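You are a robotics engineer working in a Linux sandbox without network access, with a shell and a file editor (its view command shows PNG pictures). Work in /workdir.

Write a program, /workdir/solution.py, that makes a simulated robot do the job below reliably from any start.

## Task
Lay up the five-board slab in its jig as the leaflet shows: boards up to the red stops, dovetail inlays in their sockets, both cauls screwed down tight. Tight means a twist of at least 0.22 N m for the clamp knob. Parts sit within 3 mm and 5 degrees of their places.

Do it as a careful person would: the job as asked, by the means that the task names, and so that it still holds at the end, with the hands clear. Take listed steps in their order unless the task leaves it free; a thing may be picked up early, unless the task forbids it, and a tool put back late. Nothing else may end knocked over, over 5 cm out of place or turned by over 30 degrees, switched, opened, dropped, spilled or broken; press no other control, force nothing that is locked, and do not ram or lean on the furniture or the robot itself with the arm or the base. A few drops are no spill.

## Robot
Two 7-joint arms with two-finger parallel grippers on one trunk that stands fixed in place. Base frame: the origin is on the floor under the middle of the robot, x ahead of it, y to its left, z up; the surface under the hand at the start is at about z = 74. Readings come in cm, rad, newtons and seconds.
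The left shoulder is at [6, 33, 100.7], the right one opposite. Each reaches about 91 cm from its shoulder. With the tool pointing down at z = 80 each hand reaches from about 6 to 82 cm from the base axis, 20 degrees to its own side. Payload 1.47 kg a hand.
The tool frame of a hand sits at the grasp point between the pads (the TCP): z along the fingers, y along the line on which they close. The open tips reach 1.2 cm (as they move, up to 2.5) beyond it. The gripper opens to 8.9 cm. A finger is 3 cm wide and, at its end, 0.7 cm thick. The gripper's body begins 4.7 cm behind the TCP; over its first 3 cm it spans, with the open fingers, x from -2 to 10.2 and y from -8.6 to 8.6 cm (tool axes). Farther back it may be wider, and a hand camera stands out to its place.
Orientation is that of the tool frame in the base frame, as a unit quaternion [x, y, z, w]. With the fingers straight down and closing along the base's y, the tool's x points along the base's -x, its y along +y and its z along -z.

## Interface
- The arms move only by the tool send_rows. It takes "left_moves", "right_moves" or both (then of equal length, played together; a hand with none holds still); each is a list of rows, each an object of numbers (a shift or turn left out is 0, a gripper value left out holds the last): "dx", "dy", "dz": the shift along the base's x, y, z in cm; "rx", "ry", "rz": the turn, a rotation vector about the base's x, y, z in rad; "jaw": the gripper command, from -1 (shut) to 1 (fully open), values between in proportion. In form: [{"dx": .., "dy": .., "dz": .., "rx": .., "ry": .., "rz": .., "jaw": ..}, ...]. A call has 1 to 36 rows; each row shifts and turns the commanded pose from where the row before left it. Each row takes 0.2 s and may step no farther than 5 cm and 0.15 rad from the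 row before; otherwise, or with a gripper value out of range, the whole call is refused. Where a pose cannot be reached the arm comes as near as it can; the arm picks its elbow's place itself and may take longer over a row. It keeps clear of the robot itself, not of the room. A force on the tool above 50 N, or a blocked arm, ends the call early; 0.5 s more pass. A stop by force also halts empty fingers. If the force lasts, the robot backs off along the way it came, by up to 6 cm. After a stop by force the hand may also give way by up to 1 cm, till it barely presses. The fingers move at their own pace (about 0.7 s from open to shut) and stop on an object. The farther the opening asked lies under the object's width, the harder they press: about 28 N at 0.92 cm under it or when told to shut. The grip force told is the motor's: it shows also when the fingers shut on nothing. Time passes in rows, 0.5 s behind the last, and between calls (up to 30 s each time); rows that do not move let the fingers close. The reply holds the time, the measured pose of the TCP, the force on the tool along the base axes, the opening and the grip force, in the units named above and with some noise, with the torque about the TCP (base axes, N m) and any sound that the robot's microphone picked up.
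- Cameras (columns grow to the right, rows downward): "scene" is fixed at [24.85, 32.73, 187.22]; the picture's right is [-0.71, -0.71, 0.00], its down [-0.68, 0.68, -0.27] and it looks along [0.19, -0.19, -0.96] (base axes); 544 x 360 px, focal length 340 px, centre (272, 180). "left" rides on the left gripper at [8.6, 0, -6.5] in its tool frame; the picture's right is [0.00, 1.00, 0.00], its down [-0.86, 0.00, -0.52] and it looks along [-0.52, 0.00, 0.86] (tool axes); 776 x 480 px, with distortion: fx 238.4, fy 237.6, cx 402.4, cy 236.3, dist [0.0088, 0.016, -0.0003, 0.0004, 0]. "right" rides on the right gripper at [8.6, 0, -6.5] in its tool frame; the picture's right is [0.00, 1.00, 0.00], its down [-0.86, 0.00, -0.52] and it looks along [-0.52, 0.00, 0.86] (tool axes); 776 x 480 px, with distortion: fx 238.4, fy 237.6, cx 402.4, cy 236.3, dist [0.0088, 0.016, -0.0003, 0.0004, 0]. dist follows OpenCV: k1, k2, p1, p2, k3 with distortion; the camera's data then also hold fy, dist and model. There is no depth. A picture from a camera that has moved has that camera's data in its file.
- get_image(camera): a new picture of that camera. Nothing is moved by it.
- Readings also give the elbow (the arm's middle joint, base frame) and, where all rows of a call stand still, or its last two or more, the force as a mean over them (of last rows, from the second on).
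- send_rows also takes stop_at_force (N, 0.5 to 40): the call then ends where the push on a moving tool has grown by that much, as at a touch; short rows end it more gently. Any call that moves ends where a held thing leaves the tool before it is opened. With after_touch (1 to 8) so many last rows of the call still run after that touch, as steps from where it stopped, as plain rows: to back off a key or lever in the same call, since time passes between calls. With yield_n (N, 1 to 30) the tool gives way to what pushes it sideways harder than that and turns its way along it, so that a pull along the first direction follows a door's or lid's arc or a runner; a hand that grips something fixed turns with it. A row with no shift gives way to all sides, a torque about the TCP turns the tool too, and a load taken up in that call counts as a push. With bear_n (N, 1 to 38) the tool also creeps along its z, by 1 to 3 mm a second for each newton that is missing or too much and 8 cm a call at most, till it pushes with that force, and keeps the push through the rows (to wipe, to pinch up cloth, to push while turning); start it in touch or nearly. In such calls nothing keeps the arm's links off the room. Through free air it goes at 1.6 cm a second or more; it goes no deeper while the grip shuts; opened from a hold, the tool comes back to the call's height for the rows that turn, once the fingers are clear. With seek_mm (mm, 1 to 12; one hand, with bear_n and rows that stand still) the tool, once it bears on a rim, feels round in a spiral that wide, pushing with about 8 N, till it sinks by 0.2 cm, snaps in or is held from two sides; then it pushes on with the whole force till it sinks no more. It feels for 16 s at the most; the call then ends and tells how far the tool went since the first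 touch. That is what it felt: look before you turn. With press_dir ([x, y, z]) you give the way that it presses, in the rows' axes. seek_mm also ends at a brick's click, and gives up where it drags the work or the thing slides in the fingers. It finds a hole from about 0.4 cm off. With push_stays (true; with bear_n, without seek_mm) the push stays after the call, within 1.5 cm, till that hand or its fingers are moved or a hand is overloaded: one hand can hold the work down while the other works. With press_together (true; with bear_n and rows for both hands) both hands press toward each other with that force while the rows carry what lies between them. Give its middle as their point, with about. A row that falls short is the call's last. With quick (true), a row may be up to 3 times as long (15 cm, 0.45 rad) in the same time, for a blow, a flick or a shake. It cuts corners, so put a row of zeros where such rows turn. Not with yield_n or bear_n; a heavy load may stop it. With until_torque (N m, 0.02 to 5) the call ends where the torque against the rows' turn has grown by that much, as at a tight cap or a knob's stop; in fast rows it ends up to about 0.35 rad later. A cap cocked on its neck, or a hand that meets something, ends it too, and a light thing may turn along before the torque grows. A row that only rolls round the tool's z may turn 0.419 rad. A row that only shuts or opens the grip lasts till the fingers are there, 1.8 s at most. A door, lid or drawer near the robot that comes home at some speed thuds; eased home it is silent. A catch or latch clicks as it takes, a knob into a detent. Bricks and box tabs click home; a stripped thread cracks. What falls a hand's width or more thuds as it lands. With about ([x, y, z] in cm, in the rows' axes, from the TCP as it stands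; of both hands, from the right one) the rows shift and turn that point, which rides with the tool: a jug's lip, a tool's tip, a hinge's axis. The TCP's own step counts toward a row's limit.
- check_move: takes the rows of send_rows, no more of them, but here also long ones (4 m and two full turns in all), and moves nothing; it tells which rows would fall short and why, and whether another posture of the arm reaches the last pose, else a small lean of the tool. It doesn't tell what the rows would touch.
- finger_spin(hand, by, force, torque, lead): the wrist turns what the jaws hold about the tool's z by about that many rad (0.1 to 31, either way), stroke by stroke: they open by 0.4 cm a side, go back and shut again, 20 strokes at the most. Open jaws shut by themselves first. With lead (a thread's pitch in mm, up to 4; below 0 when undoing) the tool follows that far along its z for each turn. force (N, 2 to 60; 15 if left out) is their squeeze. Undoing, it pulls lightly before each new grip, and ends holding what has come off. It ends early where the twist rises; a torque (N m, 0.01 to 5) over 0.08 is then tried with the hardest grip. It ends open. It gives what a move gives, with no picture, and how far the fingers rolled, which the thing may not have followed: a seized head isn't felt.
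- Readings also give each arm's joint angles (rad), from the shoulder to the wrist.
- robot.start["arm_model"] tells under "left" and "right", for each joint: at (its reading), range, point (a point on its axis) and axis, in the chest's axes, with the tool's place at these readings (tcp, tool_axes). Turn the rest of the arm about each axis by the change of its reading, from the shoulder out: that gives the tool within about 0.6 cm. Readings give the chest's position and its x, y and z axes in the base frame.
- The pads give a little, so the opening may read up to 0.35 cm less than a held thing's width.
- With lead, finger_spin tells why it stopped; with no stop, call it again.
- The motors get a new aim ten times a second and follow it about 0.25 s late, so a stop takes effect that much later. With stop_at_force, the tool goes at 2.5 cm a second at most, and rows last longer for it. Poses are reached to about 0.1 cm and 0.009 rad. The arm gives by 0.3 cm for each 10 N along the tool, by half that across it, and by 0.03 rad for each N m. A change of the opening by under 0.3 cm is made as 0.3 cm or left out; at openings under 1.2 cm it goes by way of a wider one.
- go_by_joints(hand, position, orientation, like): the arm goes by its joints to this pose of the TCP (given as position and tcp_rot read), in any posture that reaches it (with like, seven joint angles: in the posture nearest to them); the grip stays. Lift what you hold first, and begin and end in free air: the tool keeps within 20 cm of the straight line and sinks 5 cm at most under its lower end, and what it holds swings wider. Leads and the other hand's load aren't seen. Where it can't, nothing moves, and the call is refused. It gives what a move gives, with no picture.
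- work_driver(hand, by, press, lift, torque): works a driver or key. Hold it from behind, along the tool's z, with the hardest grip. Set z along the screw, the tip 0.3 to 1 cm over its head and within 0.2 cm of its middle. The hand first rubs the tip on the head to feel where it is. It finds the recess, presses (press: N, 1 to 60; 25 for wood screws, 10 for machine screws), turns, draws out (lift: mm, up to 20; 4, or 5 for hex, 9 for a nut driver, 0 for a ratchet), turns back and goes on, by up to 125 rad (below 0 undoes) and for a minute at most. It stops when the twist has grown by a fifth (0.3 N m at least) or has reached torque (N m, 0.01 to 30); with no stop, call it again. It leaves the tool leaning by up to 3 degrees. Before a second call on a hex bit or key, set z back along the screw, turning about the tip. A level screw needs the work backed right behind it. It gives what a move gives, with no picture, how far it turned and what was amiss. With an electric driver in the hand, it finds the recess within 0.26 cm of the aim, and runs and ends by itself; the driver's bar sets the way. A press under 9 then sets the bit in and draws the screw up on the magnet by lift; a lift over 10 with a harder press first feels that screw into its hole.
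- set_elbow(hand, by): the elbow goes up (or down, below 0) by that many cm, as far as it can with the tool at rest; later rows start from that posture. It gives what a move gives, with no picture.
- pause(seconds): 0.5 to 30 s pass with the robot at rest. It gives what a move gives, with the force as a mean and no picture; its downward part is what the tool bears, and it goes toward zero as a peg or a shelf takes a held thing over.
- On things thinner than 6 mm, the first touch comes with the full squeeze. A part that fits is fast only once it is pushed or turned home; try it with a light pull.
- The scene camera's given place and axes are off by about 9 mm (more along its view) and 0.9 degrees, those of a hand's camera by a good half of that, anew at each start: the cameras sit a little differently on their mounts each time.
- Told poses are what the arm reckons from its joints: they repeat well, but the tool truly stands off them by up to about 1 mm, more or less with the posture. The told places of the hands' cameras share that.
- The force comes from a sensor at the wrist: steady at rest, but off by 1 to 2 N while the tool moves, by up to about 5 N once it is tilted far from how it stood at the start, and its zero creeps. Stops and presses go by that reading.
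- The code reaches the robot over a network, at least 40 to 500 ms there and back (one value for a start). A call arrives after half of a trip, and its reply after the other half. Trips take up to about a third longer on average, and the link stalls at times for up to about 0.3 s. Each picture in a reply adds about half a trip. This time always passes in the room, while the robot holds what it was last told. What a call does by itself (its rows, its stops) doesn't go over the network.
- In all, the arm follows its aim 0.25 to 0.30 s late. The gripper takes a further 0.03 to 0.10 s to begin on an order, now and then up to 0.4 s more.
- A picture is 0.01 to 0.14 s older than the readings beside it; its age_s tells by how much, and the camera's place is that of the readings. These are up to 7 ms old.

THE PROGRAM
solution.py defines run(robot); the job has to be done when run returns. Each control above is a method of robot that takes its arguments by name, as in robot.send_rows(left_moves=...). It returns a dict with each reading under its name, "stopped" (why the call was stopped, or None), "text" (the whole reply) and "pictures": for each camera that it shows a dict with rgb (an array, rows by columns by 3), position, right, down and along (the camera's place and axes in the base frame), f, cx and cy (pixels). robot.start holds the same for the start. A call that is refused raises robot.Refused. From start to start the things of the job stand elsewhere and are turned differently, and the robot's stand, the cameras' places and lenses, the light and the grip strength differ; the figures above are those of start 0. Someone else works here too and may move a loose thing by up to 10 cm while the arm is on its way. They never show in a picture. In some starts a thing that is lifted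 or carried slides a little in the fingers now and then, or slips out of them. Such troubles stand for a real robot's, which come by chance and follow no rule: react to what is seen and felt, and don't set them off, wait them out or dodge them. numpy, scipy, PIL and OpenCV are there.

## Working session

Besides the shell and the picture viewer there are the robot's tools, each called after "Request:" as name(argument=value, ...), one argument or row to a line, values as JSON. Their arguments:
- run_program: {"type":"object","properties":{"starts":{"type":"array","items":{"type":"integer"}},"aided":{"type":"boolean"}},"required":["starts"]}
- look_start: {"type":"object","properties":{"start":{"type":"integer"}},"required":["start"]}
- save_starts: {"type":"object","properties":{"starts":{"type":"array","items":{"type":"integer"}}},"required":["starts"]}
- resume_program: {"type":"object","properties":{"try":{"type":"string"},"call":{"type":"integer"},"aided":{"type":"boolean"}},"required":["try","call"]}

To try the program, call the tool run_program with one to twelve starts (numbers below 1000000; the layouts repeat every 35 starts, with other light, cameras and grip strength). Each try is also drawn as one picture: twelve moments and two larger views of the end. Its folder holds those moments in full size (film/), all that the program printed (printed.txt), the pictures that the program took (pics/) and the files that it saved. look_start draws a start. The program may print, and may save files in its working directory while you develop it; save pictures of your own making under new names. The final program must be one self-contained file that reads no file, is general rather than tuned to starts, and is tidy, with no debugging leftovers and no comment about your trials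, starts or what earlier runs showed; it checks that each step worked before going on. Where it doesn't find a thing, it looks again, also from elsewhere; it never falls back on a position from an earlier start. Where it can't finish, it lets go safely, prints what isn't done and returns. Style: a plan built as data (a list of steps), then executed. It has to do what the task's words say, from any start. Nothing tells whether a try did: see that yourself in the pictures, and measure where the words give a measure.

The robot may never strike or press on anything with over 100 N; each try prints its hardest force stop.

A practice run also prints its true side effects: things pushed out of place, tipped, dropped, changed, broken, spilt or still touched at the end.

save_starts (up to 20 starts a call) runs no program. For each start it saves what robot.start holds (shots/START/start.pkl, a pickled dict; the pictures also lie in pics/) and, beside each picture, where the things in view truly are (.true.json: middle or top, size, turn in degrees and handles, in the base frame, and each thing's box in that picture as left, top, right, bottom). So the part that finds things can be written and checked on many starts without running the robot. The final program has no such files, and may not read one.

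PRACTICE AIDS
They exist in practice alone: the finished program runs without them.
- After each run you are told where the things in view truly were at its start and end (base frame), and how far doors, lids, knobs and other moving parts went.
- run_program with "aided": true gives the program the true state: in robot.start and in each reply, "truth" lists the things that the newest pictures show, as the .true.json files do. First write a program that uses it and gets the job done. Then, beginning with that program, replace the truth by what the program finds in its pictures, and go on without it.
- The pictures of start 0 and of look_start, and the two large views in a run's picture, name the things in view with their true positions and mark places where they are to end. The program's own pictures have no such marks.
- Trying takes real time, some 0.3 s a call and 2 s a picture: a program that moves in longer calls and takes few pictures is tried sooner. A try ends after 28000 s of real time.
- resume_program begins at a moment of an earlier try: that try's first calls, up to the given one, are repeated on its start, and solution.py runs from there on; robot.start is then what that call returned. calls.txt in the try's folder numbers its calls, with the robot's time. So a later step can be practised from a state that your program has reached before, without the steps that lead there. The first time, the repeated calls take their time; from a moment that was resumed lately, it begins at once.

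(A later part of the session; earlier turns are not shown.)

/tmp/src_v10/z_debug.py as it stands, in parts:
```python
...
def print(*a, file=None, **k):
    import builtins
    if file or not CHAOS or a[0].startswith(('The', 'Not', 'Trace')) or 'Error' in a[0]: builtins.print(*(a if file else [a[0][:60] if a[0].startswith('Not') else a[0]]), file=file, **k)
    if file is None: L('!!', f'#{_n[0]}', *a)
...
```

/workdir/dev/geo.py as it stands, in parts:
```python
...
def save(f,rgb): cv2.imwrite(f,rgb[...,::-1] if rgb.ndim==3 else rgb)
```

Request:
run_program(
  starts=[252,273],
  aided=false,
)

```text
start 252: the program ran to its end; ended at 1652 s after 1007 calls; force stops 0; side effects: none; picture: runs/038_start252/film.png
truly, at the start (base frame, cm): grey slab board middle [50.4, 45.5, 75.0], turned -89.0 degrees; dovetail inlay middle [44.1, -25.0, 75.2], turned 20.0 degrees; dovetail inlay middle [36.4, -26.4, 75.2], turned 151.0 degrees; pink slab board middle [76.0, 42.1, 75.0], turned -63.0 degrees; dovetail inlay middle [31.8, -34.4, 75.2], turned 99.0 degrees; dovetail inlay middle [46.6, -41.4, 75.2], turned 143.0 degrees; cream slab board middle [35.5, 45.7, 75.0], turned -90.0 degrees; dovetail inlay middle [46.1, -47.2, 75.2], turned 50.0 degrees; red slab board middle [61.0, 42.6, 75.0], turned -87.0 degrees; dovetail inlay middle [56.3, -29.9, 75.2], turned 77.0 degrees; dovetail inlay middle [71.3, -19.2, 75.2], turned -32.0 degrees; brown slab board middle [42.8, 40.0, 75.0], turned -93.0 degrees; clamping caul middle [48.7, -8.4, 75.0], turned -97.0 degrees; clamping caul middle [50.8, -17.2, 75.0], turned -87.0 degrees; clamp knob middle [51.7, -23.3, 75.0], turned -2.0 degrees; clamp knob middle [71.5, -40.1, 75.0],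 turned -20.0 degrees
truly, at the end (base frame, cm): grey slab board middle [42.8, 10.0, 78.0], turned -90.0 degrees; dovetail inlay middle [49.4, 12.1, 79.2], turned 90.0 degrees; dovetail inlay middle [58.2, 14.5, 79.2], turned -90.0 degrees; pink slab board middle [47.2, 10.0, 78.0], turned -90.0 degrees; dovetail inlay middle [45.0, 7.1, 79.2], turned 90.0 degrees; dovetail inlay middle [49.4, 3.9, 79.2], turned -90.0 degrees; cream slab board middle [51.6, 10.0, 78.0], turned -90.0 degrees; dovetail inlay middle [58.2, 4.9, 79.2], turned 90.0 degrees; red slab board middle [56.0, 10.0, 78.0], turned -90.0 degrees; dovetail inlay middle [53.8, 8.7, 79.2], turned 90.0 degrees; dovetail inlay middle [45.0, 16.1, 79.2], turned 90.0 degrees; brown slab board middle [60.4, 10.0, 78.0], turned -90.0 degrees; clamping caul middle [50.6, 20.6, 80.0], turned -90.0 degrees; clamping caul middle [50.6, -0.4, 80.0], turned -90.0 degrees; clamp knob middle [64.5, 20.5, 82.0], turned -10.0 degrees; clamp knob middle [36.5, 20.5, 82.0], turned 0.0 degrees
The slab is laid up and clamped.

start 273: the program ran to its end; ended at 2259 s after 1165 calls; force stops 0; side effects: none; picture: runs/038_start273/film.png
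truly, at the start (base frame, cm): grey slab board middle [55.5, 40.2, 75.0], turned -88.0 degrees; dovetail inlay middle [36.9, -2.1, 75.2], turned -155.0 degrees; dovetail inlay middle [60.5, -46.9, 75.2], turned -162.0 degrees; pink slab board middle [75.5, 30.9, 75.0], turned -92.0 degrees; dovetail inlay middle [58.7, -28.0, 75.2], turned 155.0 degrees; dovetail inlay middle [57.4, -20.8, 75.2], turned -119.0 degrees; cream slab board middle [40.2, 42.2, 75.0], turned -93.0 degrees; dovetail inlay middle [50.2, -31.6, 75.2], turned -130.0 degrees; red slab board middle [63.2, 41.5, 75.0], turned 91.0 degrees; dovetail inlay middle [71.0, -23.9, 75.2], turned -11.0 degrees; dovetail inlay middle [81.6, -16.6, 75.2], turned -136.0 degrees; brown slab board middle [47.4, 42.8, 75.0], turned -91.0 degrees; clamping caul middle [53.1, -9.3, 75.0], turned -87.0 degrees; clamping caul middle [55.5, -15.7, 75.0], turned -90.0 degrees; clamp knob middle [48.4, -42.0, 75.0], turned -109.0 degrees; clamp knob middle [81.7, -24.1, 75.0], turned 52.0 degrees
truly, at the end (base frame, cm): grey slab board middle [47.8, 10.0, 78.0], turned -90.0 degrees; dovetail inlay middle [63.1, 14.4, 79.2], turned -90.0 degrees; dovetail inlay middle [54.4, 12.1, 79.2], turned -90.0 degrees; pink slab board middle [52.2, 10.0, 78.0], turned -90.0 degrees; dovetail inlay middle [50.0, 16.1, 79.2], turned -90.0 degrees; dovetail inlay middle [63.2, 4.9, 79.2], turned -90.0 degrees; cream slab board middle [56.6, 10.0, 78.0], turned -90.0 degrees; dovetail inlay middle [58.8, 8.6, 79.2], turned -90.0 degrees; red slab board middle [61.0, 10.0, 78.0], turned -90.0 degrees; dovetail inlay middle [54.4, 3.9, 79.2], turned 90.0 degrees; dovetail inlay middle [50.0, 7.0, 79.2], turned -90.0 degrees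; brown slab board middle [65.4, 10.0, 78.0], turned -90.0 degrees; clamping caul middle [55.6, 20.6, 80.0], turned -90.0 degrees; clamping caul middle [55.6, -0.4, 80.0], turned -90.0 degrees; clamp knob middle [69.5, -0.5, 82.0], turned -102.0 degrees; clamp knob middle [41.5, -0.5, 82.0], turned 47.0 degrees
lay the brown board: the brown board is no longer where it was
lay the grey board: the grey board slipped out of the fingers
lay the grey board: the grey board slipped out of the fingers
The slab is laid up and clamped.
```

View /workdir/runs/038_start273/film.png

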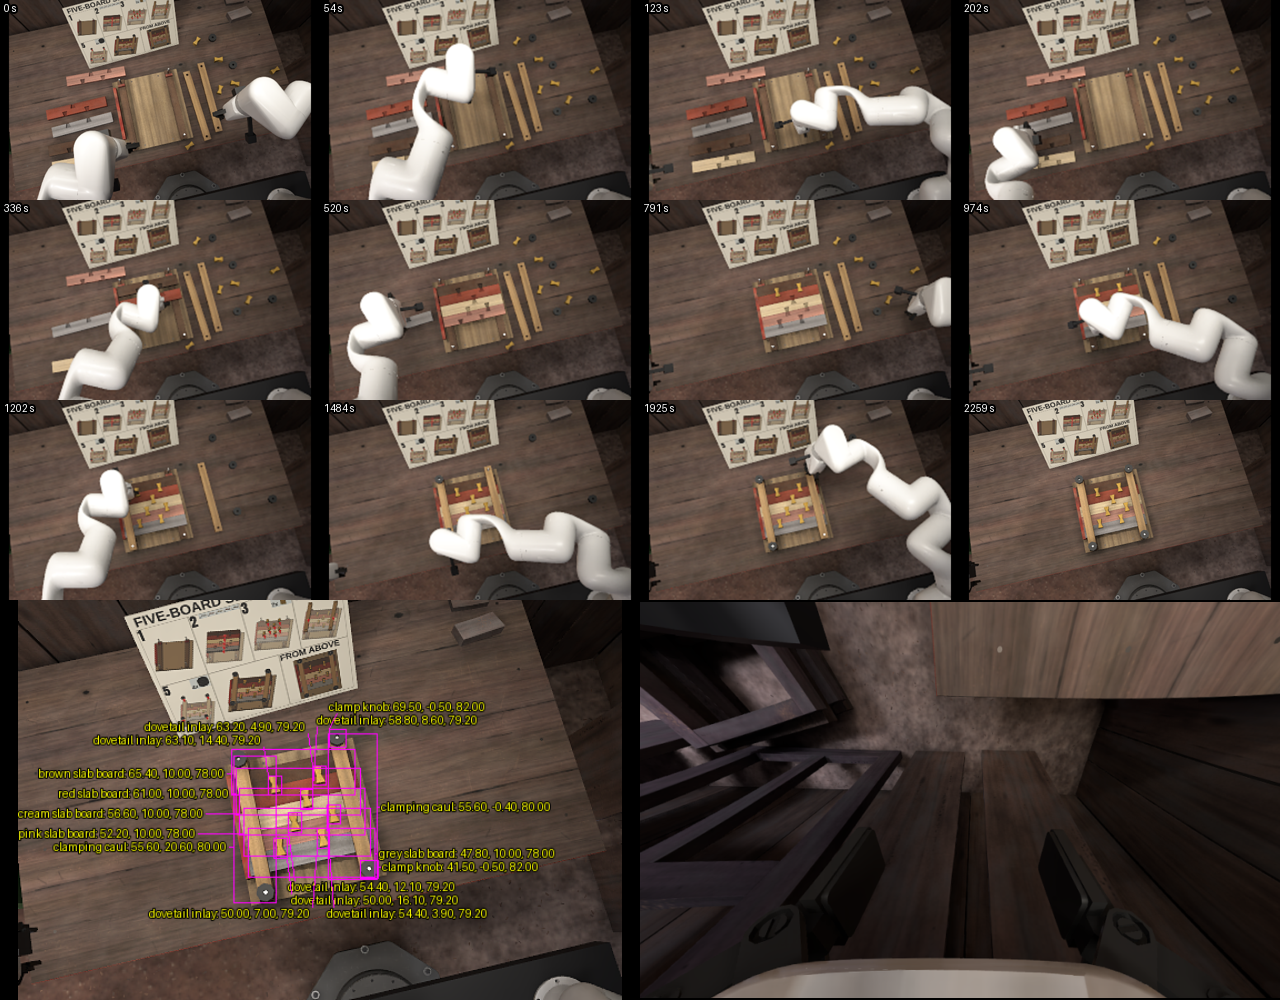

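```bash
cd /workdir; ls runs/038_start273; tail -30 runs/038_start273/calls.txt | cut -c1-220
```

```text
calls.txt
film
film.png
pics
printed.txt
solution.py
1136 2208.5 s send_rows
1137 2209.5 s send_rows
1138 2210.6 s send_rows
1139 2211.8 s send_rows
1140 2213.7 s send_rows
1141 2217.9 s send_rows
1142 2219.7 s send_rows
1143 2221.5 s send_rows
1144 2223.4 s send_rows
1145 2224.5 s send_rows
1146 2225.5 s send_rows
1147 2226.6 s send_rows
1148 2227.7 s send_rows
1149 2228.9 s send_rows
1150 2230.8 s send_rows
1151 2235.4 s send_rows
1152 2237.2 s send_rows
1153 2238.5 s send_rows
1154 2239.6 s send_rows
1155 2240.7 s send_rows
1156 2241.7 s send_rows
1157 2242.8 s send_rows
1158 2244.0 s send_rows
1159 2245.9 s send_rows
1160 2248.2 s send_rows
1161 2249.7 s send_rows
1162 2250.7 s send_rows
1163 2251.1 s get_image
1164 2256.5 s send_rows
1165 2258.9 s go_by_joints
```

```bash
cd /workdir && cmp solution.py /tmp/solution_final_v10.py && echo same; ls runs | sed 's/.*start//' | sort -n | uniq | tr '\n' ' '
```

```text
same
0 2 3 4 6 8 9 13 15 18 24 26 27 32 36 40 43 44 46 47 52 55 60 64 65 69 77 80 84 86 89 91 92 93 97 98 101 103 108 111 114 117 118 120 122 123 132 134 139 140 141 142 144 145 148 151 160 164 165 177 178 184 187 191 193 195 199 202 204 206 209 211 214 215 217 218 219 221 223 225 229 238 240 252 273 
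```

Request:
run_program(
  starts=[281,284,289,292,295,298,302,305,310,313],
  aided=false,
)

```text
start 281: the program ran to its end; ended at 1888 s after 1109 calls; force stops 0; side effects: none; picture: runs/039_start281/film.png
truly, at the start (base frame, cm): grey slab board middle [46.5, 50.1, 75.0], turned 91.0 degrees; dovetail inlay middle [38.9, -39.0, 75.2], turned -19.0 degrees; dovetail inlay middle [36.9, -23.8, 75.2], turned -137.0 degrees; pink slab board middle [76.5, 46.9, 75.0], turned 120.0 degrees; dovetail inlay middle [67.6, -40.5, 75.2], turned -152.0 degrees; dovetail inlay middle [57.4, -36.1, 75.2], turned -172.0 degrees; cream slab board middle [29.1, 38.6, 75.0], turned 91.0 degrees; dovetail inlay middle [72.1, -27.5, 75.2], turned 143.0 degrees; red slab board middle [59.0, 41.8, 75.0], turned 89.0 degrees; dovetail inlay middle [43.2, -28.7, 75.2], turned 116.0 degrees; dovetail inlay middle [62.9, 9.3, 75.2], turned 8.0 degrees; brown slab board middle [37.8, 40.2, 75.0], turned -96.0 degrees; clamping caul middle [47.0, -9.9, 75.0], turned -90.0 degrees; clamping caul middle [45.8, -14.5, 75.0], turned -90.0 degrees; clamp knob middle [29.4, -28.8, 75.0], turned -78.0 degrees; clamp knob middle [45.4, -39.7, 75.0], turned -89.0 degrees
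truly, at the end (base frame, cm): grey slab board middle [37.8, 10.0, 78.0], turned -90.0 degrees; dovetail inlay middle [44.4, 12.0, 79.2], turned 90.0 degrees; dovetail inlay middle [53.2, 14.4, 79.2], turned -90.0 degrees; pink slab board middle [42.2, 10.0, 78.0], turned -90.0 degrees; dovetail inlay middle [53.2, 4.8, 79.2], turned -90.0 degrees; dovetail inlay middle [48.7, 8.7, 79.2], turned -90.0 degrees; cream slab board middle [46.6, 10.0, 78.0], turned -90.0 degrees; dovetail inlay middle [40.0, 16.0, 79.2], turned -90.0 degrees; red slab board middle [51.0, 10.0, 78.0], turned -90.0 degrees; dovetail inlay middle [44.4, 3.8, 79.2], turned 90.0 degrees; dovetail inlay middle [40.0, 7.1, 79.2], turned 90.0 degrees; brown slab board middle [55.4, 10.0, 78.0], turned -90.0 degrees; clamping caul middle [45.5, 20.5, 80.0], turned -90.0 degrees; clamping caul middle [45.6, -0.5, 80.0], turned -90.0 degrees; clamp knob middle [59.5, 20.5, 82.0], turned -58.0 degrees; clamp knob middle [31.5, 20.5, 82.0], turned -46.0 degrees
The slab is laid up and clamped.

start 284: the program ran to its end; ended at 2345 s after 1443 calls; force stops 0; side effects: none; picture: runs/039_start284/film.png
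truly, at the start (base frame, cm): grey slab board middle [40.0, 25.1, 75.0], turned -92.0 degrees; dovetail inlay middle [50.6, -37.2, 75.2], turned -44.0 degrees; dovetail inlay middle [34.8, -37.1, 75.2], turned 165.0 degrees; pink slab board middle [62.8, 32.4, 75.0], turned -132.0 degrees; dovetail inlay middle [57.6, -8.9, 75.2], turned 15.0 degrees; dovetail inlay middle [38.3, -42.5, 75.2], turned -61.0 degrees; cream slab board middle [26.2, 27.8, 75.0], turned 87.0 degrees; dovetail inlay middle [37.4, -50.0, 75.2], turned 177.0 degrees; red slab board middle [47.2, 25.3, 75.0], turned 89.0 degrees; dovetail inlay middle [61.2, -57.4, 75.2], turned 174.0 degrees; dovetail inlay middle [55.9, -44.5, 75.2], turned 101.0 degrees; brown slab board middle [33.4, 26.5, 75.0], turned -91.0 degrees; clamping caul middle [36.9, -22.8, 75.0], turned -88.0 degrees; clamping caul middle [40.1, -29.7, 75.0], turned -93.0 degrees; clamp knob middle [59.4, -38.7, 75.0], turned 15.0 degrees; clamp knob middle [48.9, -50.7, 75.0], turned -59.0 degrees
truly, at the end (base frame, cm): grey slab board middle [32.8, -5.0, 78.0], turned -90.0 degrees; dovetail inlay middle [39.4, -2.9, 79.2], turned 90.0 degrees; dovetail inlay middle [35.0, 1.0, 79.2], turned -90.0 degrees; pink slab board middle [37.2, -5.0, 78.0], turned -90.0 degrees; dovetail inlay middle [39.4, -11.2, 79.2], turned 90.0 degrees; cream slab board middle [41.6, -5.0, 78.0], turned -90.0 degrees; dovetail inlay middle [48.2, -0.5, 79.2], turned -90.0 degrees; red slab board middle [46.0, -5.0, 78.0], turned -90.0 degrees; dovetail inlay middle [48.2, -10.1, 79.2], turned -90.0 degrees; dovetail inlay middle [43.8, -6.4, 79.2], turned 90.0 degrees; brown slab board middle [50.4, -5.0, 78.0], turned -90.0 degrees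; clamping caul middle [40.5, -15.5, 80.0], turned -90.0 degrees; clamping caul middle [40.5, 5.5, 80.0], turned -90.0 degrees; clamp knob middle [54.5, 5.5, 82.0], turned 26.0 degrees; clamp knob middle [26.5, -15.5, 82.0], turned 140.0 degrees; offcut middle [75.1, -54.0, 75.7], turned -83.0 degrees
lay the cream board: the cream board is no longer where it was
lay the cream board: the cream board is no longer where it was
lay the pink board: the pink board slipped out of the fingers
lay the pink board: the pink board slipped out of the fingers
set inlay 1 between cream and pink: the inlay catches and does not go in
The slab is laid up and clamped.

start 289: the program ran to its end; ended at 2294 s after 1318 calls; force stops 0; side effects: none; picture: runs/039_start289/film.png
truly, at the start (base frame, cm): grey slab board middle [60.8, 41.5, 75.0], turned -89.0 degrees; dovetail inlay middle [61.7, -37.1, 75.2], turned 152.0 degrees; dovetail inlay middle [43.4, -0.7, 75.2], turned 11.0 degrees; pink slab board middle [78.1, 28.7, 75.0], turned 93.0 degrees; dovetail inlay middle [79.5, -18.9, 75.2], turned -92.0 degrees; dovetail inlay middle [56.7, -31.2, 75.2], turned 6.0 degrees; cream slab board middle [46.0, 40.6, 75.0], turned -90.0 degrees; dovetail inlay middle [80.0, -25.8, 75.2], turned -68.0 degrees; red slab board middle [68.2, 41.5, 75.0], turned 91.0 degrees; dovetail inlay middle [52.3, -29.8, 75.2], turned -180.0 degrees; dovetail inlay middle [81.4, 4.6, 75.2], turned -34.0 degrees; brown slab board middle [52.9, 50.9, 75.0], turned 93.0 degrees; clamping caul middle [62.5, -8.1, 75.0], turned -89.0 degrees; clamping caul middle [60.1, -13.9, 75.0], turned -91.0 degrees; clamp knob middle [46.1, -32.3, 75.0], turned 155.0 degrees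; clamp knob middle [74.8, -35.2, 75.0], turned 98.0 degrees
truly, at the end (base frame, cm): grey slab board middle [52.8, 10.0, 78.0], turned -90.0 degrees; dovetail inlay middle [55.0, 16.0, 79.2], turned -90.0 degrees; dovetail inlay middle [68.2, 14.4, 79.2], turned 90.0 degrees; pink slab board middle [57.2, 10.0, 78.0], turned -90.0 degrees; dovetail inlay middle [68.2, 4.8, 79.2], turned -90.0 degrees; dovetail inlay middle [59.4, 12.0, 79.2], turned 90.0 degrees; cream slab board middle [61.6, 10.0, 78.0], turned -90.0 degrees; dovetail inlay middle [63.8, 8.6, 79.2], turned -90.0 degrees; red slab board middle [66.0, 10.0, 78.0], turned -90.0 degrees; dovetail inlay middle [59.4, 3.8, 79.2], turned -90.0 degrees; dovetail inlay middle [55.0, 7.0, 79.2], turned -90.0 degrees; brown slab board middle [70.4, 10.0, 78.0], turned -90.0 degrees; clamping caul middle [60.5, -0.4, 80.0], turned -90.0 degrees; clamping caul middle [60.6, 20.5, 80.0], turned 90.0 degrees; clamp knob middle [74.5, 20.5, 82.0], turned 166.0 degrees; clamp knob middle [74.5, -0.5, 82.0], turned 79.0 degrees
set inlay 1 between brown and red: the inlay slipped out of the fingers
fit the left caul: the caul slipped out of the fingers
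The slab is laid up and clamped.

start 292: the program ran to its end; ended at 2299 s after 1319 calls; force stops 0; side effects: none; picture: runs/039_start292/film.png
truly, at the start (base frame, cm): grey slab board middle [61.2, 41.9, 75.0], turned -91.0 degrees; dovetail inlay middle [47.9, -26.1, 75.2], turned -101.0 degrees; dovetail inlay middle [61.4, -44.7, 75.2], turned -57.0 degrees; pink slab board middle [83.0, 48.3, 75.0], turned -65.0 degrees; dovetail inlay middle [55.8, -33.0, 75.2], turned 25.0 degrees; dovetail inlay middle [43.1, -10.0, 75.2], turned 169.0 degrees; cream slab board middle [44.9, 45.4, 75.0], turned -89.0 degrees; dovetail inlay middle [49.8, -38.1, 75.2], turned -107.0 degrees; red slab board middle [68.2, 41.5, 75.0], turned 91.0 degrees; dovetail inlay middle [55.5, -23.4, 75.2], turned 93.0 degrees; dovetail inlay middle [44.2, -5.0, 75.2], turned 69.0 degrees; brown slab board middle [54.1, 39.4, 75.0], turned -88.0 degrees; clamping caul middle [62.6, -9.7, 75.0], turned -90.0 degrees; clamping caul middle [61.6, -15.7, 75.0], turned -86.0 degrees; clamp knob middle [61.7, -26.5, 75.0], turned -168.0 degrees; clamp knob middle [74.5, -22.6, 75.0], turned -31.0 degrees
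truly, at the end (base frame, cm): grey slab board middle [52.8, 10.0, 78.0], turned -90.0 degrees; dovetail inlay middle [59.4, 12.0, 79.2], turned -90.0 degrees; dovetail inlay middle [55.0, 7.0, 79.2], turned 90.0 degrees; pink slab board middle [57.2, 10.0, 78.0], turned -90.0 degrees; dovetail inlay middle [55.0, 16.0, 79.2], turned 90.0 degrees; dovetail inlay middle [68.2, 14.4, 79.2], turned -90.0 degrees; cream slab board middle [61.6, 10.0, 78.0], turned -90.0 degrees; dovetail inlay middle [59.4, 3.8, 79.2], turned -90.0 degrees; red slab board middle [66.0, 10.0, 78.0], turned -90.0 degrees; dovetail inlay middle [63.8, 8.6, 79.2], turned 90.0 degrees; dovetail inlay middle [68.2, 4.8, 79.2], turned 90.0 degrees; brown slab board middle [70.4, 10.0, 78.0], turned -90.0 degrees; clamping caul middle [60.6, 20.5, 80.0], turned 90.0 degrees; clamping caul middle [60.6, -0.6, 80.0], turned -90.0 degrees; clamp knob middle [46.5, -0.5, 82.0], turned -175.0 degrees; clamp knob middle [74.5, -0.5, 82.0], turned -65.0 degrees
set inlay 1 between red and cream: the inlay slipped out of the fingers
The slab is laid up and clamped.

start 295: the program ran to its end; ended at 2771 s after 1423 calls; force stops 0; side effects: none; picture: runs/039_start295/film.png
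truly, at the start (base frame, cm): grey slab board middle [56.1, 31.4, 75.0], turned -87.0 degrees; dovetail inlay middle [66.0, -45.2, 75.2], turned 52.0 degrees; dovetail inlay middle [78.8, -33.5, 75.2], turned 175.0 degrees; pink slab board middle [73.9, 28.1, 75.0], turned -98.0 degrees; dovetail inlay middle [68.6, -35.7, 75.2], turned -159.0 degrees; dovetail inlay middle [42.6, -20.6, 75.2], turned 63.0 degrees; cream slab board middle [39.7, 29.9, 75.0], turned -90.0 degrees; dovetail inlay middle [68.1, -19.4, 75.2], turned -99.0 degrees; red slab board middle [64.2, 29.7, 75.0], turned 90.0 degrees; dovetail inlay middle [55.4, -17.7, 75.2], turned 9.0 degrees; dovetail inlay middle [58.2, -36.2, 75.2], turned 147.0 degrees; brown slab board middle [48.0, 31.0, 75.0], turned -94.0 degrees; clamping caul middle [73.6, -6.0, 75.0], turned -179.0 degrees; clamping caul middle [54.1, -26.3, 75.0], turned -92.0 degrees; clamp knob middle [85.7, -23.4, 75.0], turned -121.0 degrees; clamp knob middle [47.5, -33.0, 75.0], turned -72.0 degrees
truly, at the end (base frame, cm): grey slab board middle [47.8, 0.0, 78.0], turned -90.0 degrees; dovetail inlay middle [63.2, -5.1, 79.2], turned 90.0 degrees; dovetail inlay middle [50.0, -3.0, 79.2], turned -90.0 degrees; pink slab board middle [52.2, 0.0, 78.0], turned -90.0 degrees; dovetail inlay middle [58.8, -1.3, 79.2], turned -90.0 degrees; dovetail inlay middle [63.2, 4.4, 79.2], turned 90.0 degrees; cream slab board middle [56.6, 0.0, 78.0], turned -90.0 degrees; dovetail inlay middle [54.4, -6.1, 79.2], turned -90.0 degrees; red slab board middle [61.0, 0.0, 78.0], turned -90.0 degrees; dovetail inlay middle [50.0, 6.1, 79.2], turned 90.0 degrees; dovetail inlay middle [54.4, 2.1, 79.2], turned -90.0 degrees; brown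 slab board middle [65.4, 0.0, 78.0], turned -90.0 degrees; clamping caul middle [55.6, -10.5, 80.0], turned -90.0 degrees; clamping caul middle [55.5, 10.6, 80.0], turned -90.0 degrees; clamp knob middle [69.5, -10.5, 82.0], turned 169.0 degrees; clamp knob middle [41.5, 10.5, 82.0], turned -43.0 degrees
set inlay 1 between pink and grey: the inlay catches and does not go in
The slab is laid up and clamped.

start 298: the program ran to its end; ended at 2746 s after 1399 calls; force stops 0; side effects: none; picture: runs/039_start298/film.png
truly, at the start (base frame, cm): grey slab board middle [61.0, 39.0, 75.0], turned -95.0 degrees; dovetail inlay middle [42.4, -1.9, 75.2], turned -7.0 degrees; dovetail inlay middle [45.1, -40.7, 75.2], turned -33.0 degrees; pink slab board middle [79.7, 25.1, 75.0], turned 89.0 degrees; dovetail inlay middle [58.4, -26.3, 75.2], turned -86.0 degrees; dovetail inlay middle [60.7, -44.2, 75.2], turned 144.0 degrees; cream slab board middle [45.4, 43.8, 75.0], turned -86.0 degrees; dovetail inlay middle [62.8, -35.6, 75.2], turned -64.0 degrees; red slab board middle [71.6, 42.5, 75.0], turned 94.0 degrees; dovetail inlay middle [80.2, -38.2, 75.2], turned 174.0 degrees; dovetail inlay middle [91.4, -17.6, 75.2], turned -117.0 degrees; brown slab board middle [52.9, 38.3, 75.0], turned -90.0 degrees; clamping caul middle [62.3, -10.7, 75.0], turned -89.0 degrees; clamping caul middle [60.5, -15.7, 75.0], turned -90.0 degrees; clamp knob middle [52.2, -33.2, 75.0], turned 144.0 degrees; clamp knob middle [75.6, -26.2, 75.0], turned 18.0 degrees
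truly, at the end (base frame, cm): grey slab board middle [52.8, 10.0, 78.0], turned -90.0 degrees; dovetail inlay middle [68.2, 14.4, 79.2], turned 90.0 degrees; dovetail inlay middle [59.4, 12.0, 79.2], turned 90.0 degrees; pink slab board middle [57.2, 10.0, 78.0], turned -90.0 degrees; dovetail inlay middle [63.8, 8.6, 79.2], turned -90.0 degrees; dovetail inlay middle [59.4, 3.8, 79.2], turned -90.0 degrees; cream slab board middle [61.6, 10.0, 78.0], turned -90.0 degrees; dovetail inlay middle [55.0, 16.0, 79.2], turned 90.0 degrees; red slab board middle [66.0, 10.0, 78.0], turned -90.0 degrees; dovetail inlay middle [55.0, 7.0, 79.2], turned -90.0 degrees; dovetail inlay middle [68.2, 4.8, 79.2], turned -90.0 degrees; brown slab board middle [70.4, 10.0, 78.0], turned -90.0 degrees; clamping caul middle [60.5, 20.5, 80.0], turned 90.0 degrees; clamping caul middle [60.6, -0.6, 80.0], turned -90.0 degrees; clamp knob middle [46.5, 20.5, 82.0], turned -178.0 degrees; clamp knob middle [74.5, -0.5, 82.0], turned -27.0 degrees
set inlay 1 between pink and grey: the inlay catches and does not go in
The slab is laid up and clamped.

start 302: the program ran to its end; ended at 2570 s after 1405 calls; force stops 0; side effects: none; picture: runs/039_start302/film.png
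truly, at the start (base frame, cm): grey slab board middle [55.2, 33.0, 75.0], turned -87.0 degrees; dovetail inlay middle [55.7, -40.7, 75.2], turned -151.0 degrees; dovetail inlay middle [51.9, -32.3, 75.2], turned -111.0 degrees; pink slab board middle [72.6, 27.8, 75.0], turned -83.0 degrees; dovetail inlay middle [38.3, -12.0, 75.2], turned 180.0 degrees; dovetail inlay middle [43.3, -36.2, 75.2], turned 177.0 degrees; cream slab board middle [41.0, 32.5, 75.0], turned -89.0 degrees; dovetail inlay middle [77.8, -29.9, 75.2], turned 51.0 degrees; red slab board middle [62.6, 34.7, 75.0], turned 93.0 degrees; dovetail inlay middle [68.1, -31.7, 75.2], turned -171.0 degrees; dovetail inlay middle [64.1, -52.4, 75.2], turned -38.0 degrees; brown slab board middle [47.5, 28.6, 75.0], turned -91.0 degrees; clamping caul middle [57.2, -17.7, 75.0], turned -91.0 degrees; clamping caul middle [57.1, -25.3, 75.0], turned -91.0 degrees; clamp knob middle [80.7, -40.3, 75.0], turned -145.0 degrees; clamp knob middle [62.1, -38.3, 75.0], turned 154.0 degrees
truly, at the end (base frame, cm): grey slab board middle [47.8, 0.0, 78.0], turned -90.0 degrees; dovetail inlay middle [63.2, -5.1, 79.2], turned -90.0 degrees; dovetail inlay middle [63.2, 4.4, 79.2], turned -90.0 degrees; pink slab board middle [52.2, 0.0, 78.0], turned -90.0 degrees; dovetail inlay middle [50.0, 6.0, 79.2], turned -90.0 degrees; dovetail inlay middle [58.8, -1.4, 79.2], turned -90.0 degrees; cream slab board middle [56.6, 0.0, 78.0], turned -90.0 degrees; dovetail inlay middle [50.0, -3.0, 79.2], turned 90.0 degrees; red slab board middle [61.0, 0.0, 78.0], turned -90.0 degrees; dovetail inlay middle [54.4, -6.2, 79.2], turned -90.0 degrees; dovetail inlay middle [54.4, 2.0, 79.2], turned 90.0 degrees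; brown slab board middle [65.4, 0.0, 78.0], turned -90.0 degrees; clamping caul middle [55.6, -10.6, 80.0], turned -90.0 degrees; clamping caul middle [55.6, 10.5, 80.0], turned -90.0 degrees; clamp knob middle [69.5, 10.5, 82.0], turned -149.0 degrees; clamp knob middle [69.5, -10.5, 82.0], turned 106.0 degrees
lay the grey board: the grey board slipped out of the fingers
set inlay 1 between red and cream: the inlay catches and does not go in
The slab is laid up and clamped.

start 305: the program ran to its end; ended at 1988 s after 1089 calls; force stops 0; side effects: none; picture: runs/039_start305/film.png
truly, at the start (base frame, cm): grey slab board middle [56.4, 28.8, 75.0], turned -90.0 degrees; dovetail inlay middle [74.1, -12.8, 75.2], turned 6.0 degrees; dovetail inlay middle [45.9, -41.4, 75.2], turned -48.0 degrees; pink slab board middle [71.8, 30.4, 75.0], turned -90.0 degrees; dovetail inlay middle [84.0, -26.8, 75.2], turned -5.0 degrees; dovetail inlay middle [67.0, -54.6, 75.2], turned -109.0 degrees; cream slab board middle [41.8, 37.0, 75.0], turned -85.0 degrees; dovetail inlay middle [77.0, -23.9, 75.2], turned 96.0 degrees; red slab board middle [63.5, 32.7, 75.0], turned 91.0 degrees; dovetail inlay middle [61.0, -31.6, 75.2], turned -40.0 degrees; dovetail inlay middle [62.8, -48.3, 75.2], turned 81.0 degrees; brown slab board middle [49.7, 31.8, 75.0], turned -90.0 degrees; clamping caul middle [54.7, -18.9, 75.0], turned -95.0 degrees; clamping caul middle [55.5, -25.7, 75.0], turned -90.0 degrees; clamp knob middle [51.0, -52.8, 75.0], turned -143.0 degrees; clamp knob middle [70.1, -36.0, 75.0], turned -53.0 degrees
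truly, at the end (base frame, cm): grey slab board middle [47.8, 0.0, 78.0], turned -90.0 degrees; dovetail inlay middle [54.4, -6.2, 79.2], turned 90.0 degrees; dovetail inlay middle [58.8, -1.4, 79.2], turned 90.0 degrees; pink slab board middle [52.2, 0.0, 78.0], turned -90.0 degrees; dovetail inlay middle [50.0, -3.0, 79.2], turned 90.0 degrees; dovetail inlay middle [63.2, 4.4, 79.2], turned -90.0 degrees; cream slab board middle [56.6, 0.0, 78.0], turned -90.0 degrees; dovetail inlay middle [50.0, 6.0, 79.2], turned 90.0 degrees; red slab board middle [61.0, 0.0, 78.0], turned -90.0 degrees; dovetail inlay middle [54.4, 2.0, 79.2], turned 90.0 degrees; dovetail inlay middle [63.1, -5.2, 79.2], turned 90.0 degrees; brown slab board middle [65.4, 0.0, 78.0], turned -90.0 degrees; clamping caul middle [55.6, 10.6, 80.0], turned -90.0 degrees; clamping caul middle [55.6, -10.5, 80.0], turned -90.0 degrees; clamp knob middle [41.5, 10.5, 82.0], turned -89.0 degrees; clamp knob middle [69.5, -10.5, 82.0], turned -57.0 degrees
fit the right caul: the caul is no longer where it was
The slab is laid up and clamped.

start 310: the program ran to its end; ended at 2529 s after 1268 calls; force stops 0; side effects: none; picture: runs/039_start310/film.png
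truly, at the start (base frame, cm): grey slab board middle [60.7, 39.3, 75.0], turned -92.0 degrees; dovetail inlay middle [60.9, -34.0, 75.2], turned -44.0 degrees; dovetail inlay middle [46.2, -28.5, 75.2], turned 161.0 degrees; pink slab board middle [81.1, 36.7, 75.0], turned -85.0 degrees; dovetail inlay middle [55.3, -43.4, 75.2], turned 24.0 degrees; dovetail inlay middle [53.0, -30.1, 75.2], turned 149.0 degrees; cream slab board middle [44.1, 40.4, 75.0], turned -89.0 degrees; dovetail inlay middle [85.0, -22.0, 75.2], turned -133.0 degrees; red slab board middle [68.3, 37.9, 75.0], turned 85.0 degrees; dovetail inlay middle [87.2, -32.2, 75.2], turned 37.0 degrees; dovetail inlay middle [61.7, -27.6, 75.2], turned 176.0 degrees; brown slab board middle [53.2, 37.6, 75.0], turned -92.0 degrees; clamping caul middle [60.8, -13.5, 75.0], turned -94.0 degrees; clamping caul middle [65.2, -21.8, 75.0], turned -88.0 degrees; clamp knob middle [66.8, -50.8, 75.0], turned 30.0 degrees; clamp knob middle [52.1, -37.5, 75.0], turned 1.0 degrees
truly, at the end (base frame, cm): grey slab board middle [52.8, 5.0, 78.0], turned -90.0 degrees; dovetail inlay middle [55.0, 11.1, 79.2], turned 90.0 degrees; dovetail inlay middle [63.8, 3.7, 79.2], turned -90.0 degrees; pink slab board middle [57.2, 5.0, 78.0], turned -90.0 degrees; dovetail inlay middle [68.2, -0.1, 79.2], turned 90.0 degrees; dovetail inlay middle [59.4, 7.1, 79.2], turned -90.0 degrees; cream slab board middle [61.6, 5.0, 78.0], turned -90.0 degrees; dovetail inlay middle [68.1, 9.5, 79.2], turned -90.0 degrees; red slab board middle [66.0, 5.0, 78.0], turned -90.0 degrees; dovetail inlay middle [55.0, 2.0, 79.2], turned 90.0 degrees; dovetail inlay middle [59.4, -1.1, 79.2], turned -90.0 degrees; brown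 slab board middle [70.4, 5.0, 78.0], turned -90.0 degrees; clamping caul middle [60.5, -5.5, 80.0], turned -90.0 degrees; clamping caul middle [60.6, 15.6, 80.0], turned 90.0 degrees; clamp knob middle [74.5, -5.5, 82.0], turned -10.0 degrees; clamp knob middle [46.5, 15.5, 82.0], turned 43.0 degrees
lay the brown board: the brown board slipped out of the fingers
set inlay 2 between brown and red: the inlay slipped out of the fingers
set inlay 2 between cream and pink: the inlay is no longer where it was
The slab is laid up and clamped.

start 313: the program ran to its end; ended at 1916 s after 1043 calls; force stops 0; side effects: none; picture: runs/039_start313/film.png
truly, at the start (base frame, cm): grey slab board middle [55.8, 36.5, 75.0], turned -89.0 degrees; dovetail inlay middle [67.1, -40.6, 75.2], turned 177.0 degrees; dovetail inlay middle [39.0, -22.7, 75.2], turned 113.0 degrees; pink slab board middle [71.3, 36.2, 75.0], turned -96.0 degrees; dovetail inlay middle [38.3, -10.0, 75.2], turned 67.0 degrees; dovetail inlay middle [36.9, -17.0, 75.2], turned -22.0 degrees; cream slab board middle [38.9, 35.7, 75.0], turned -88.0 degrees; dovetail inlay middle [81.2, -34.7, 75.2], turned -66.0 degrees; red slab board middle [62.3, 34.3, 75.0], turned 92.0 degrees; dovetail inlay middle [71.6, -40.2, 75.2], turned 9.0 degrees; dovetail inlay middle [61.0, -41.8, 75.2], turned -46.0 degrees; brown slab board middle [48.2, 35.9, 75.0], turned -91.0 degrees; clamping caul middle [55.5, -14.5, 75.0], turned -90.0 degrees; clamping caul middle [63.0, -23.8, 75.0], turned -91.0 degrees; clamp knob middle [40.6, -49.7, 75.0], turned -90.0 degrees; clamp knob middle [55.8, -35.7, 75.0], turned 101.0 degrees
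truly, at the end (base frame, cm): grey slab board middle [47.8, 5.0, 78.0], turned -90.0 degrees; dovetail inlay middle [58.8, 3.6, 79.2], turned -90.0 degrees; dovetail inlay middle [63.1, 9.4, 79.2], turned 90.0 degrees; pink slab board middle [52.2, 5.0, 78.0], turned -90.0 degrees; dovetail inlay middle [50.0, 11.0, 79.2], turned 90.0 degrees; dovetail inlay middle [54.4, -1.2, 79.2], turned -90.0 degrees; cream slab board middle [56.6, 5.0, 78.0], turned -90.0 degrees; dovetail inlay middle [50.0, 2.0, 79.2], turned -90.0 degrees; red slab board middle [61.0, 5.0, 78.0], turned -90.0 degrees; dovetail inlay middle [63.2, -0.2, 79.2], turned 90.0 degrees; dovetail inlay middle [54.4, 7.0, 79.2], turned 90.0 degrees; brown slab board middle [65.3, 5.0, 78.0], turned -90.0 degrees; clamping caul middle [55.5, -5.6, 80.0], turned -90.0 degrees; clamping caul middle [55.5, 15.6, 80.0], turned 90.0 degrees; clamp knob middle [41.5, -5.5, 82.0], turned -43.0 degrees; clamp knob middle [41.5, 15.5, 82.0], turned 136.0 degrees
The slab is laid up and clamped.
```

```bash
cd /workdir && cmp solution.py /tmp/solution_final_v10.py && echo same
for r in 024 025 029 032 034 038 039; do echo "$r: $(ls -d runs/${r}_* | wc -l) tries, inlay catches: $(cat runs/${r}_*/printed.txt | grep -c 'inlay catches')"; done
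ls runs/039_start281/film; python3 - <<'EOF'
import glob
from PIL import Image, ImageDraw
runs=sorted(glob.glob('/workdir/runs/038_*'))+sorted(glob.glob('/workdir/runs/039_*'))
W=Image.new('RGB',(4*400,3*360))
for i,r in enumerate(runs):
    fs=sorted(glob.glob(r+'/film/*'))
    if i==0: print([ (f.split('/')[-1],Image.open(f).size) for f in fs if f.endswith(('png','jpg'))])
EOF
```

```text
same
024: 12 tries, inlay catches: 0
025: 12 tries, inlay catches: 0
029: 12 tries, inlay catches: 1
032: 12 tries, inlay catches: 2
034: 6 tries, inlay catches: 0
038: 2 tries, inlay catches: 0
039: 10 tries, inlay catches: 4
00_0s.png
01_49s.png
02_98s.png
03_156s.png
04_257s.png
05_412s.png
06_677s.png
07_840s.png
08_1035s.png
09_1279s.png
10_1575s.png
11_1888s.png
[('00_0s.png', (640, 400)), ('01_52s.png', (640, 400)), ('02_101s.png', (640, 400)), ('03_169s.png', (640, 400)), ('04_266s.png', (640, 400)), ('05_417s.png', (640, 400)), ('06_577s.png', (640, 400)), ('07_754s.png', (640, 400)), ('08_932s.png', (640, 400)), ('09_1149s.png', (640, 400)), ('10_1413s.png', (640, 400)), ('11_1652s.png', (640, 400))]
```

```bash
cd /workdir && python3 - <<'EOF'
import glob, numpy as np
from PIL import Image, ImageDraw
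runs=sorted(glob.glob('/workdir/runs/038_*'))+sorted(glob.glob('/workdir/runs/039_*'))
W=Image.new('RGB',(4*380,3*380))
for i,r in enumerate(runs):
    im=Image.open(sorted(glob.glob(r+'/film/*'))[-1]).convert('RGB')
    big=np.array(Image.open(r+'/film.png').convert('RGB'))[600:,:640].astype(int)
    m=(big[...,0]>230)&(big[...,2]>230)&(big[...,1]<40)
    ys,xs=np.nonzero(m); cx,cy=int(np.median(xs)),int(np.median(ys))
    c=im.crop((cx-105,cy-105,cx+105,cy+105)).resize((380,380),Image.LANCZOS)
    ImageDraw.Draw(c).text((4,4),r.split('start')[-1],fill=(255,255,0))
    W.paste(c,((i%4)*380,(i//4)*380))
W.save('/workdir/view/ends_v10.png')
EOF
```

```text
(no output)
```

View /workdir/view/ends_v10.png

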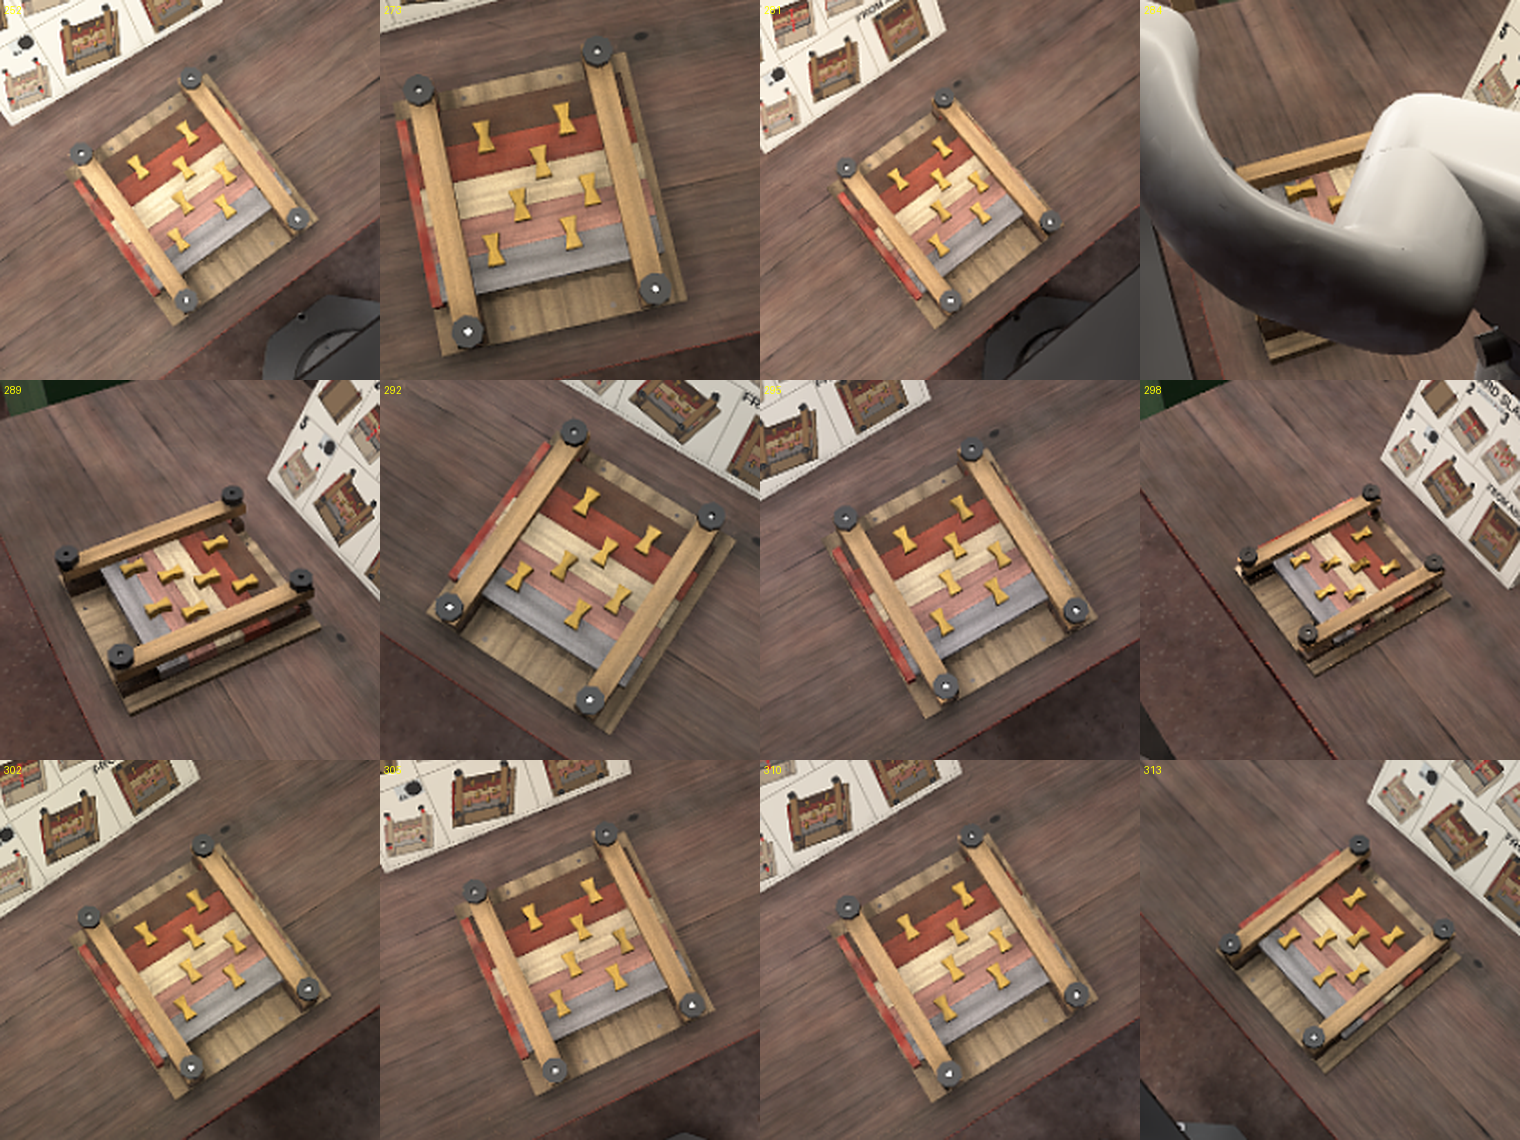

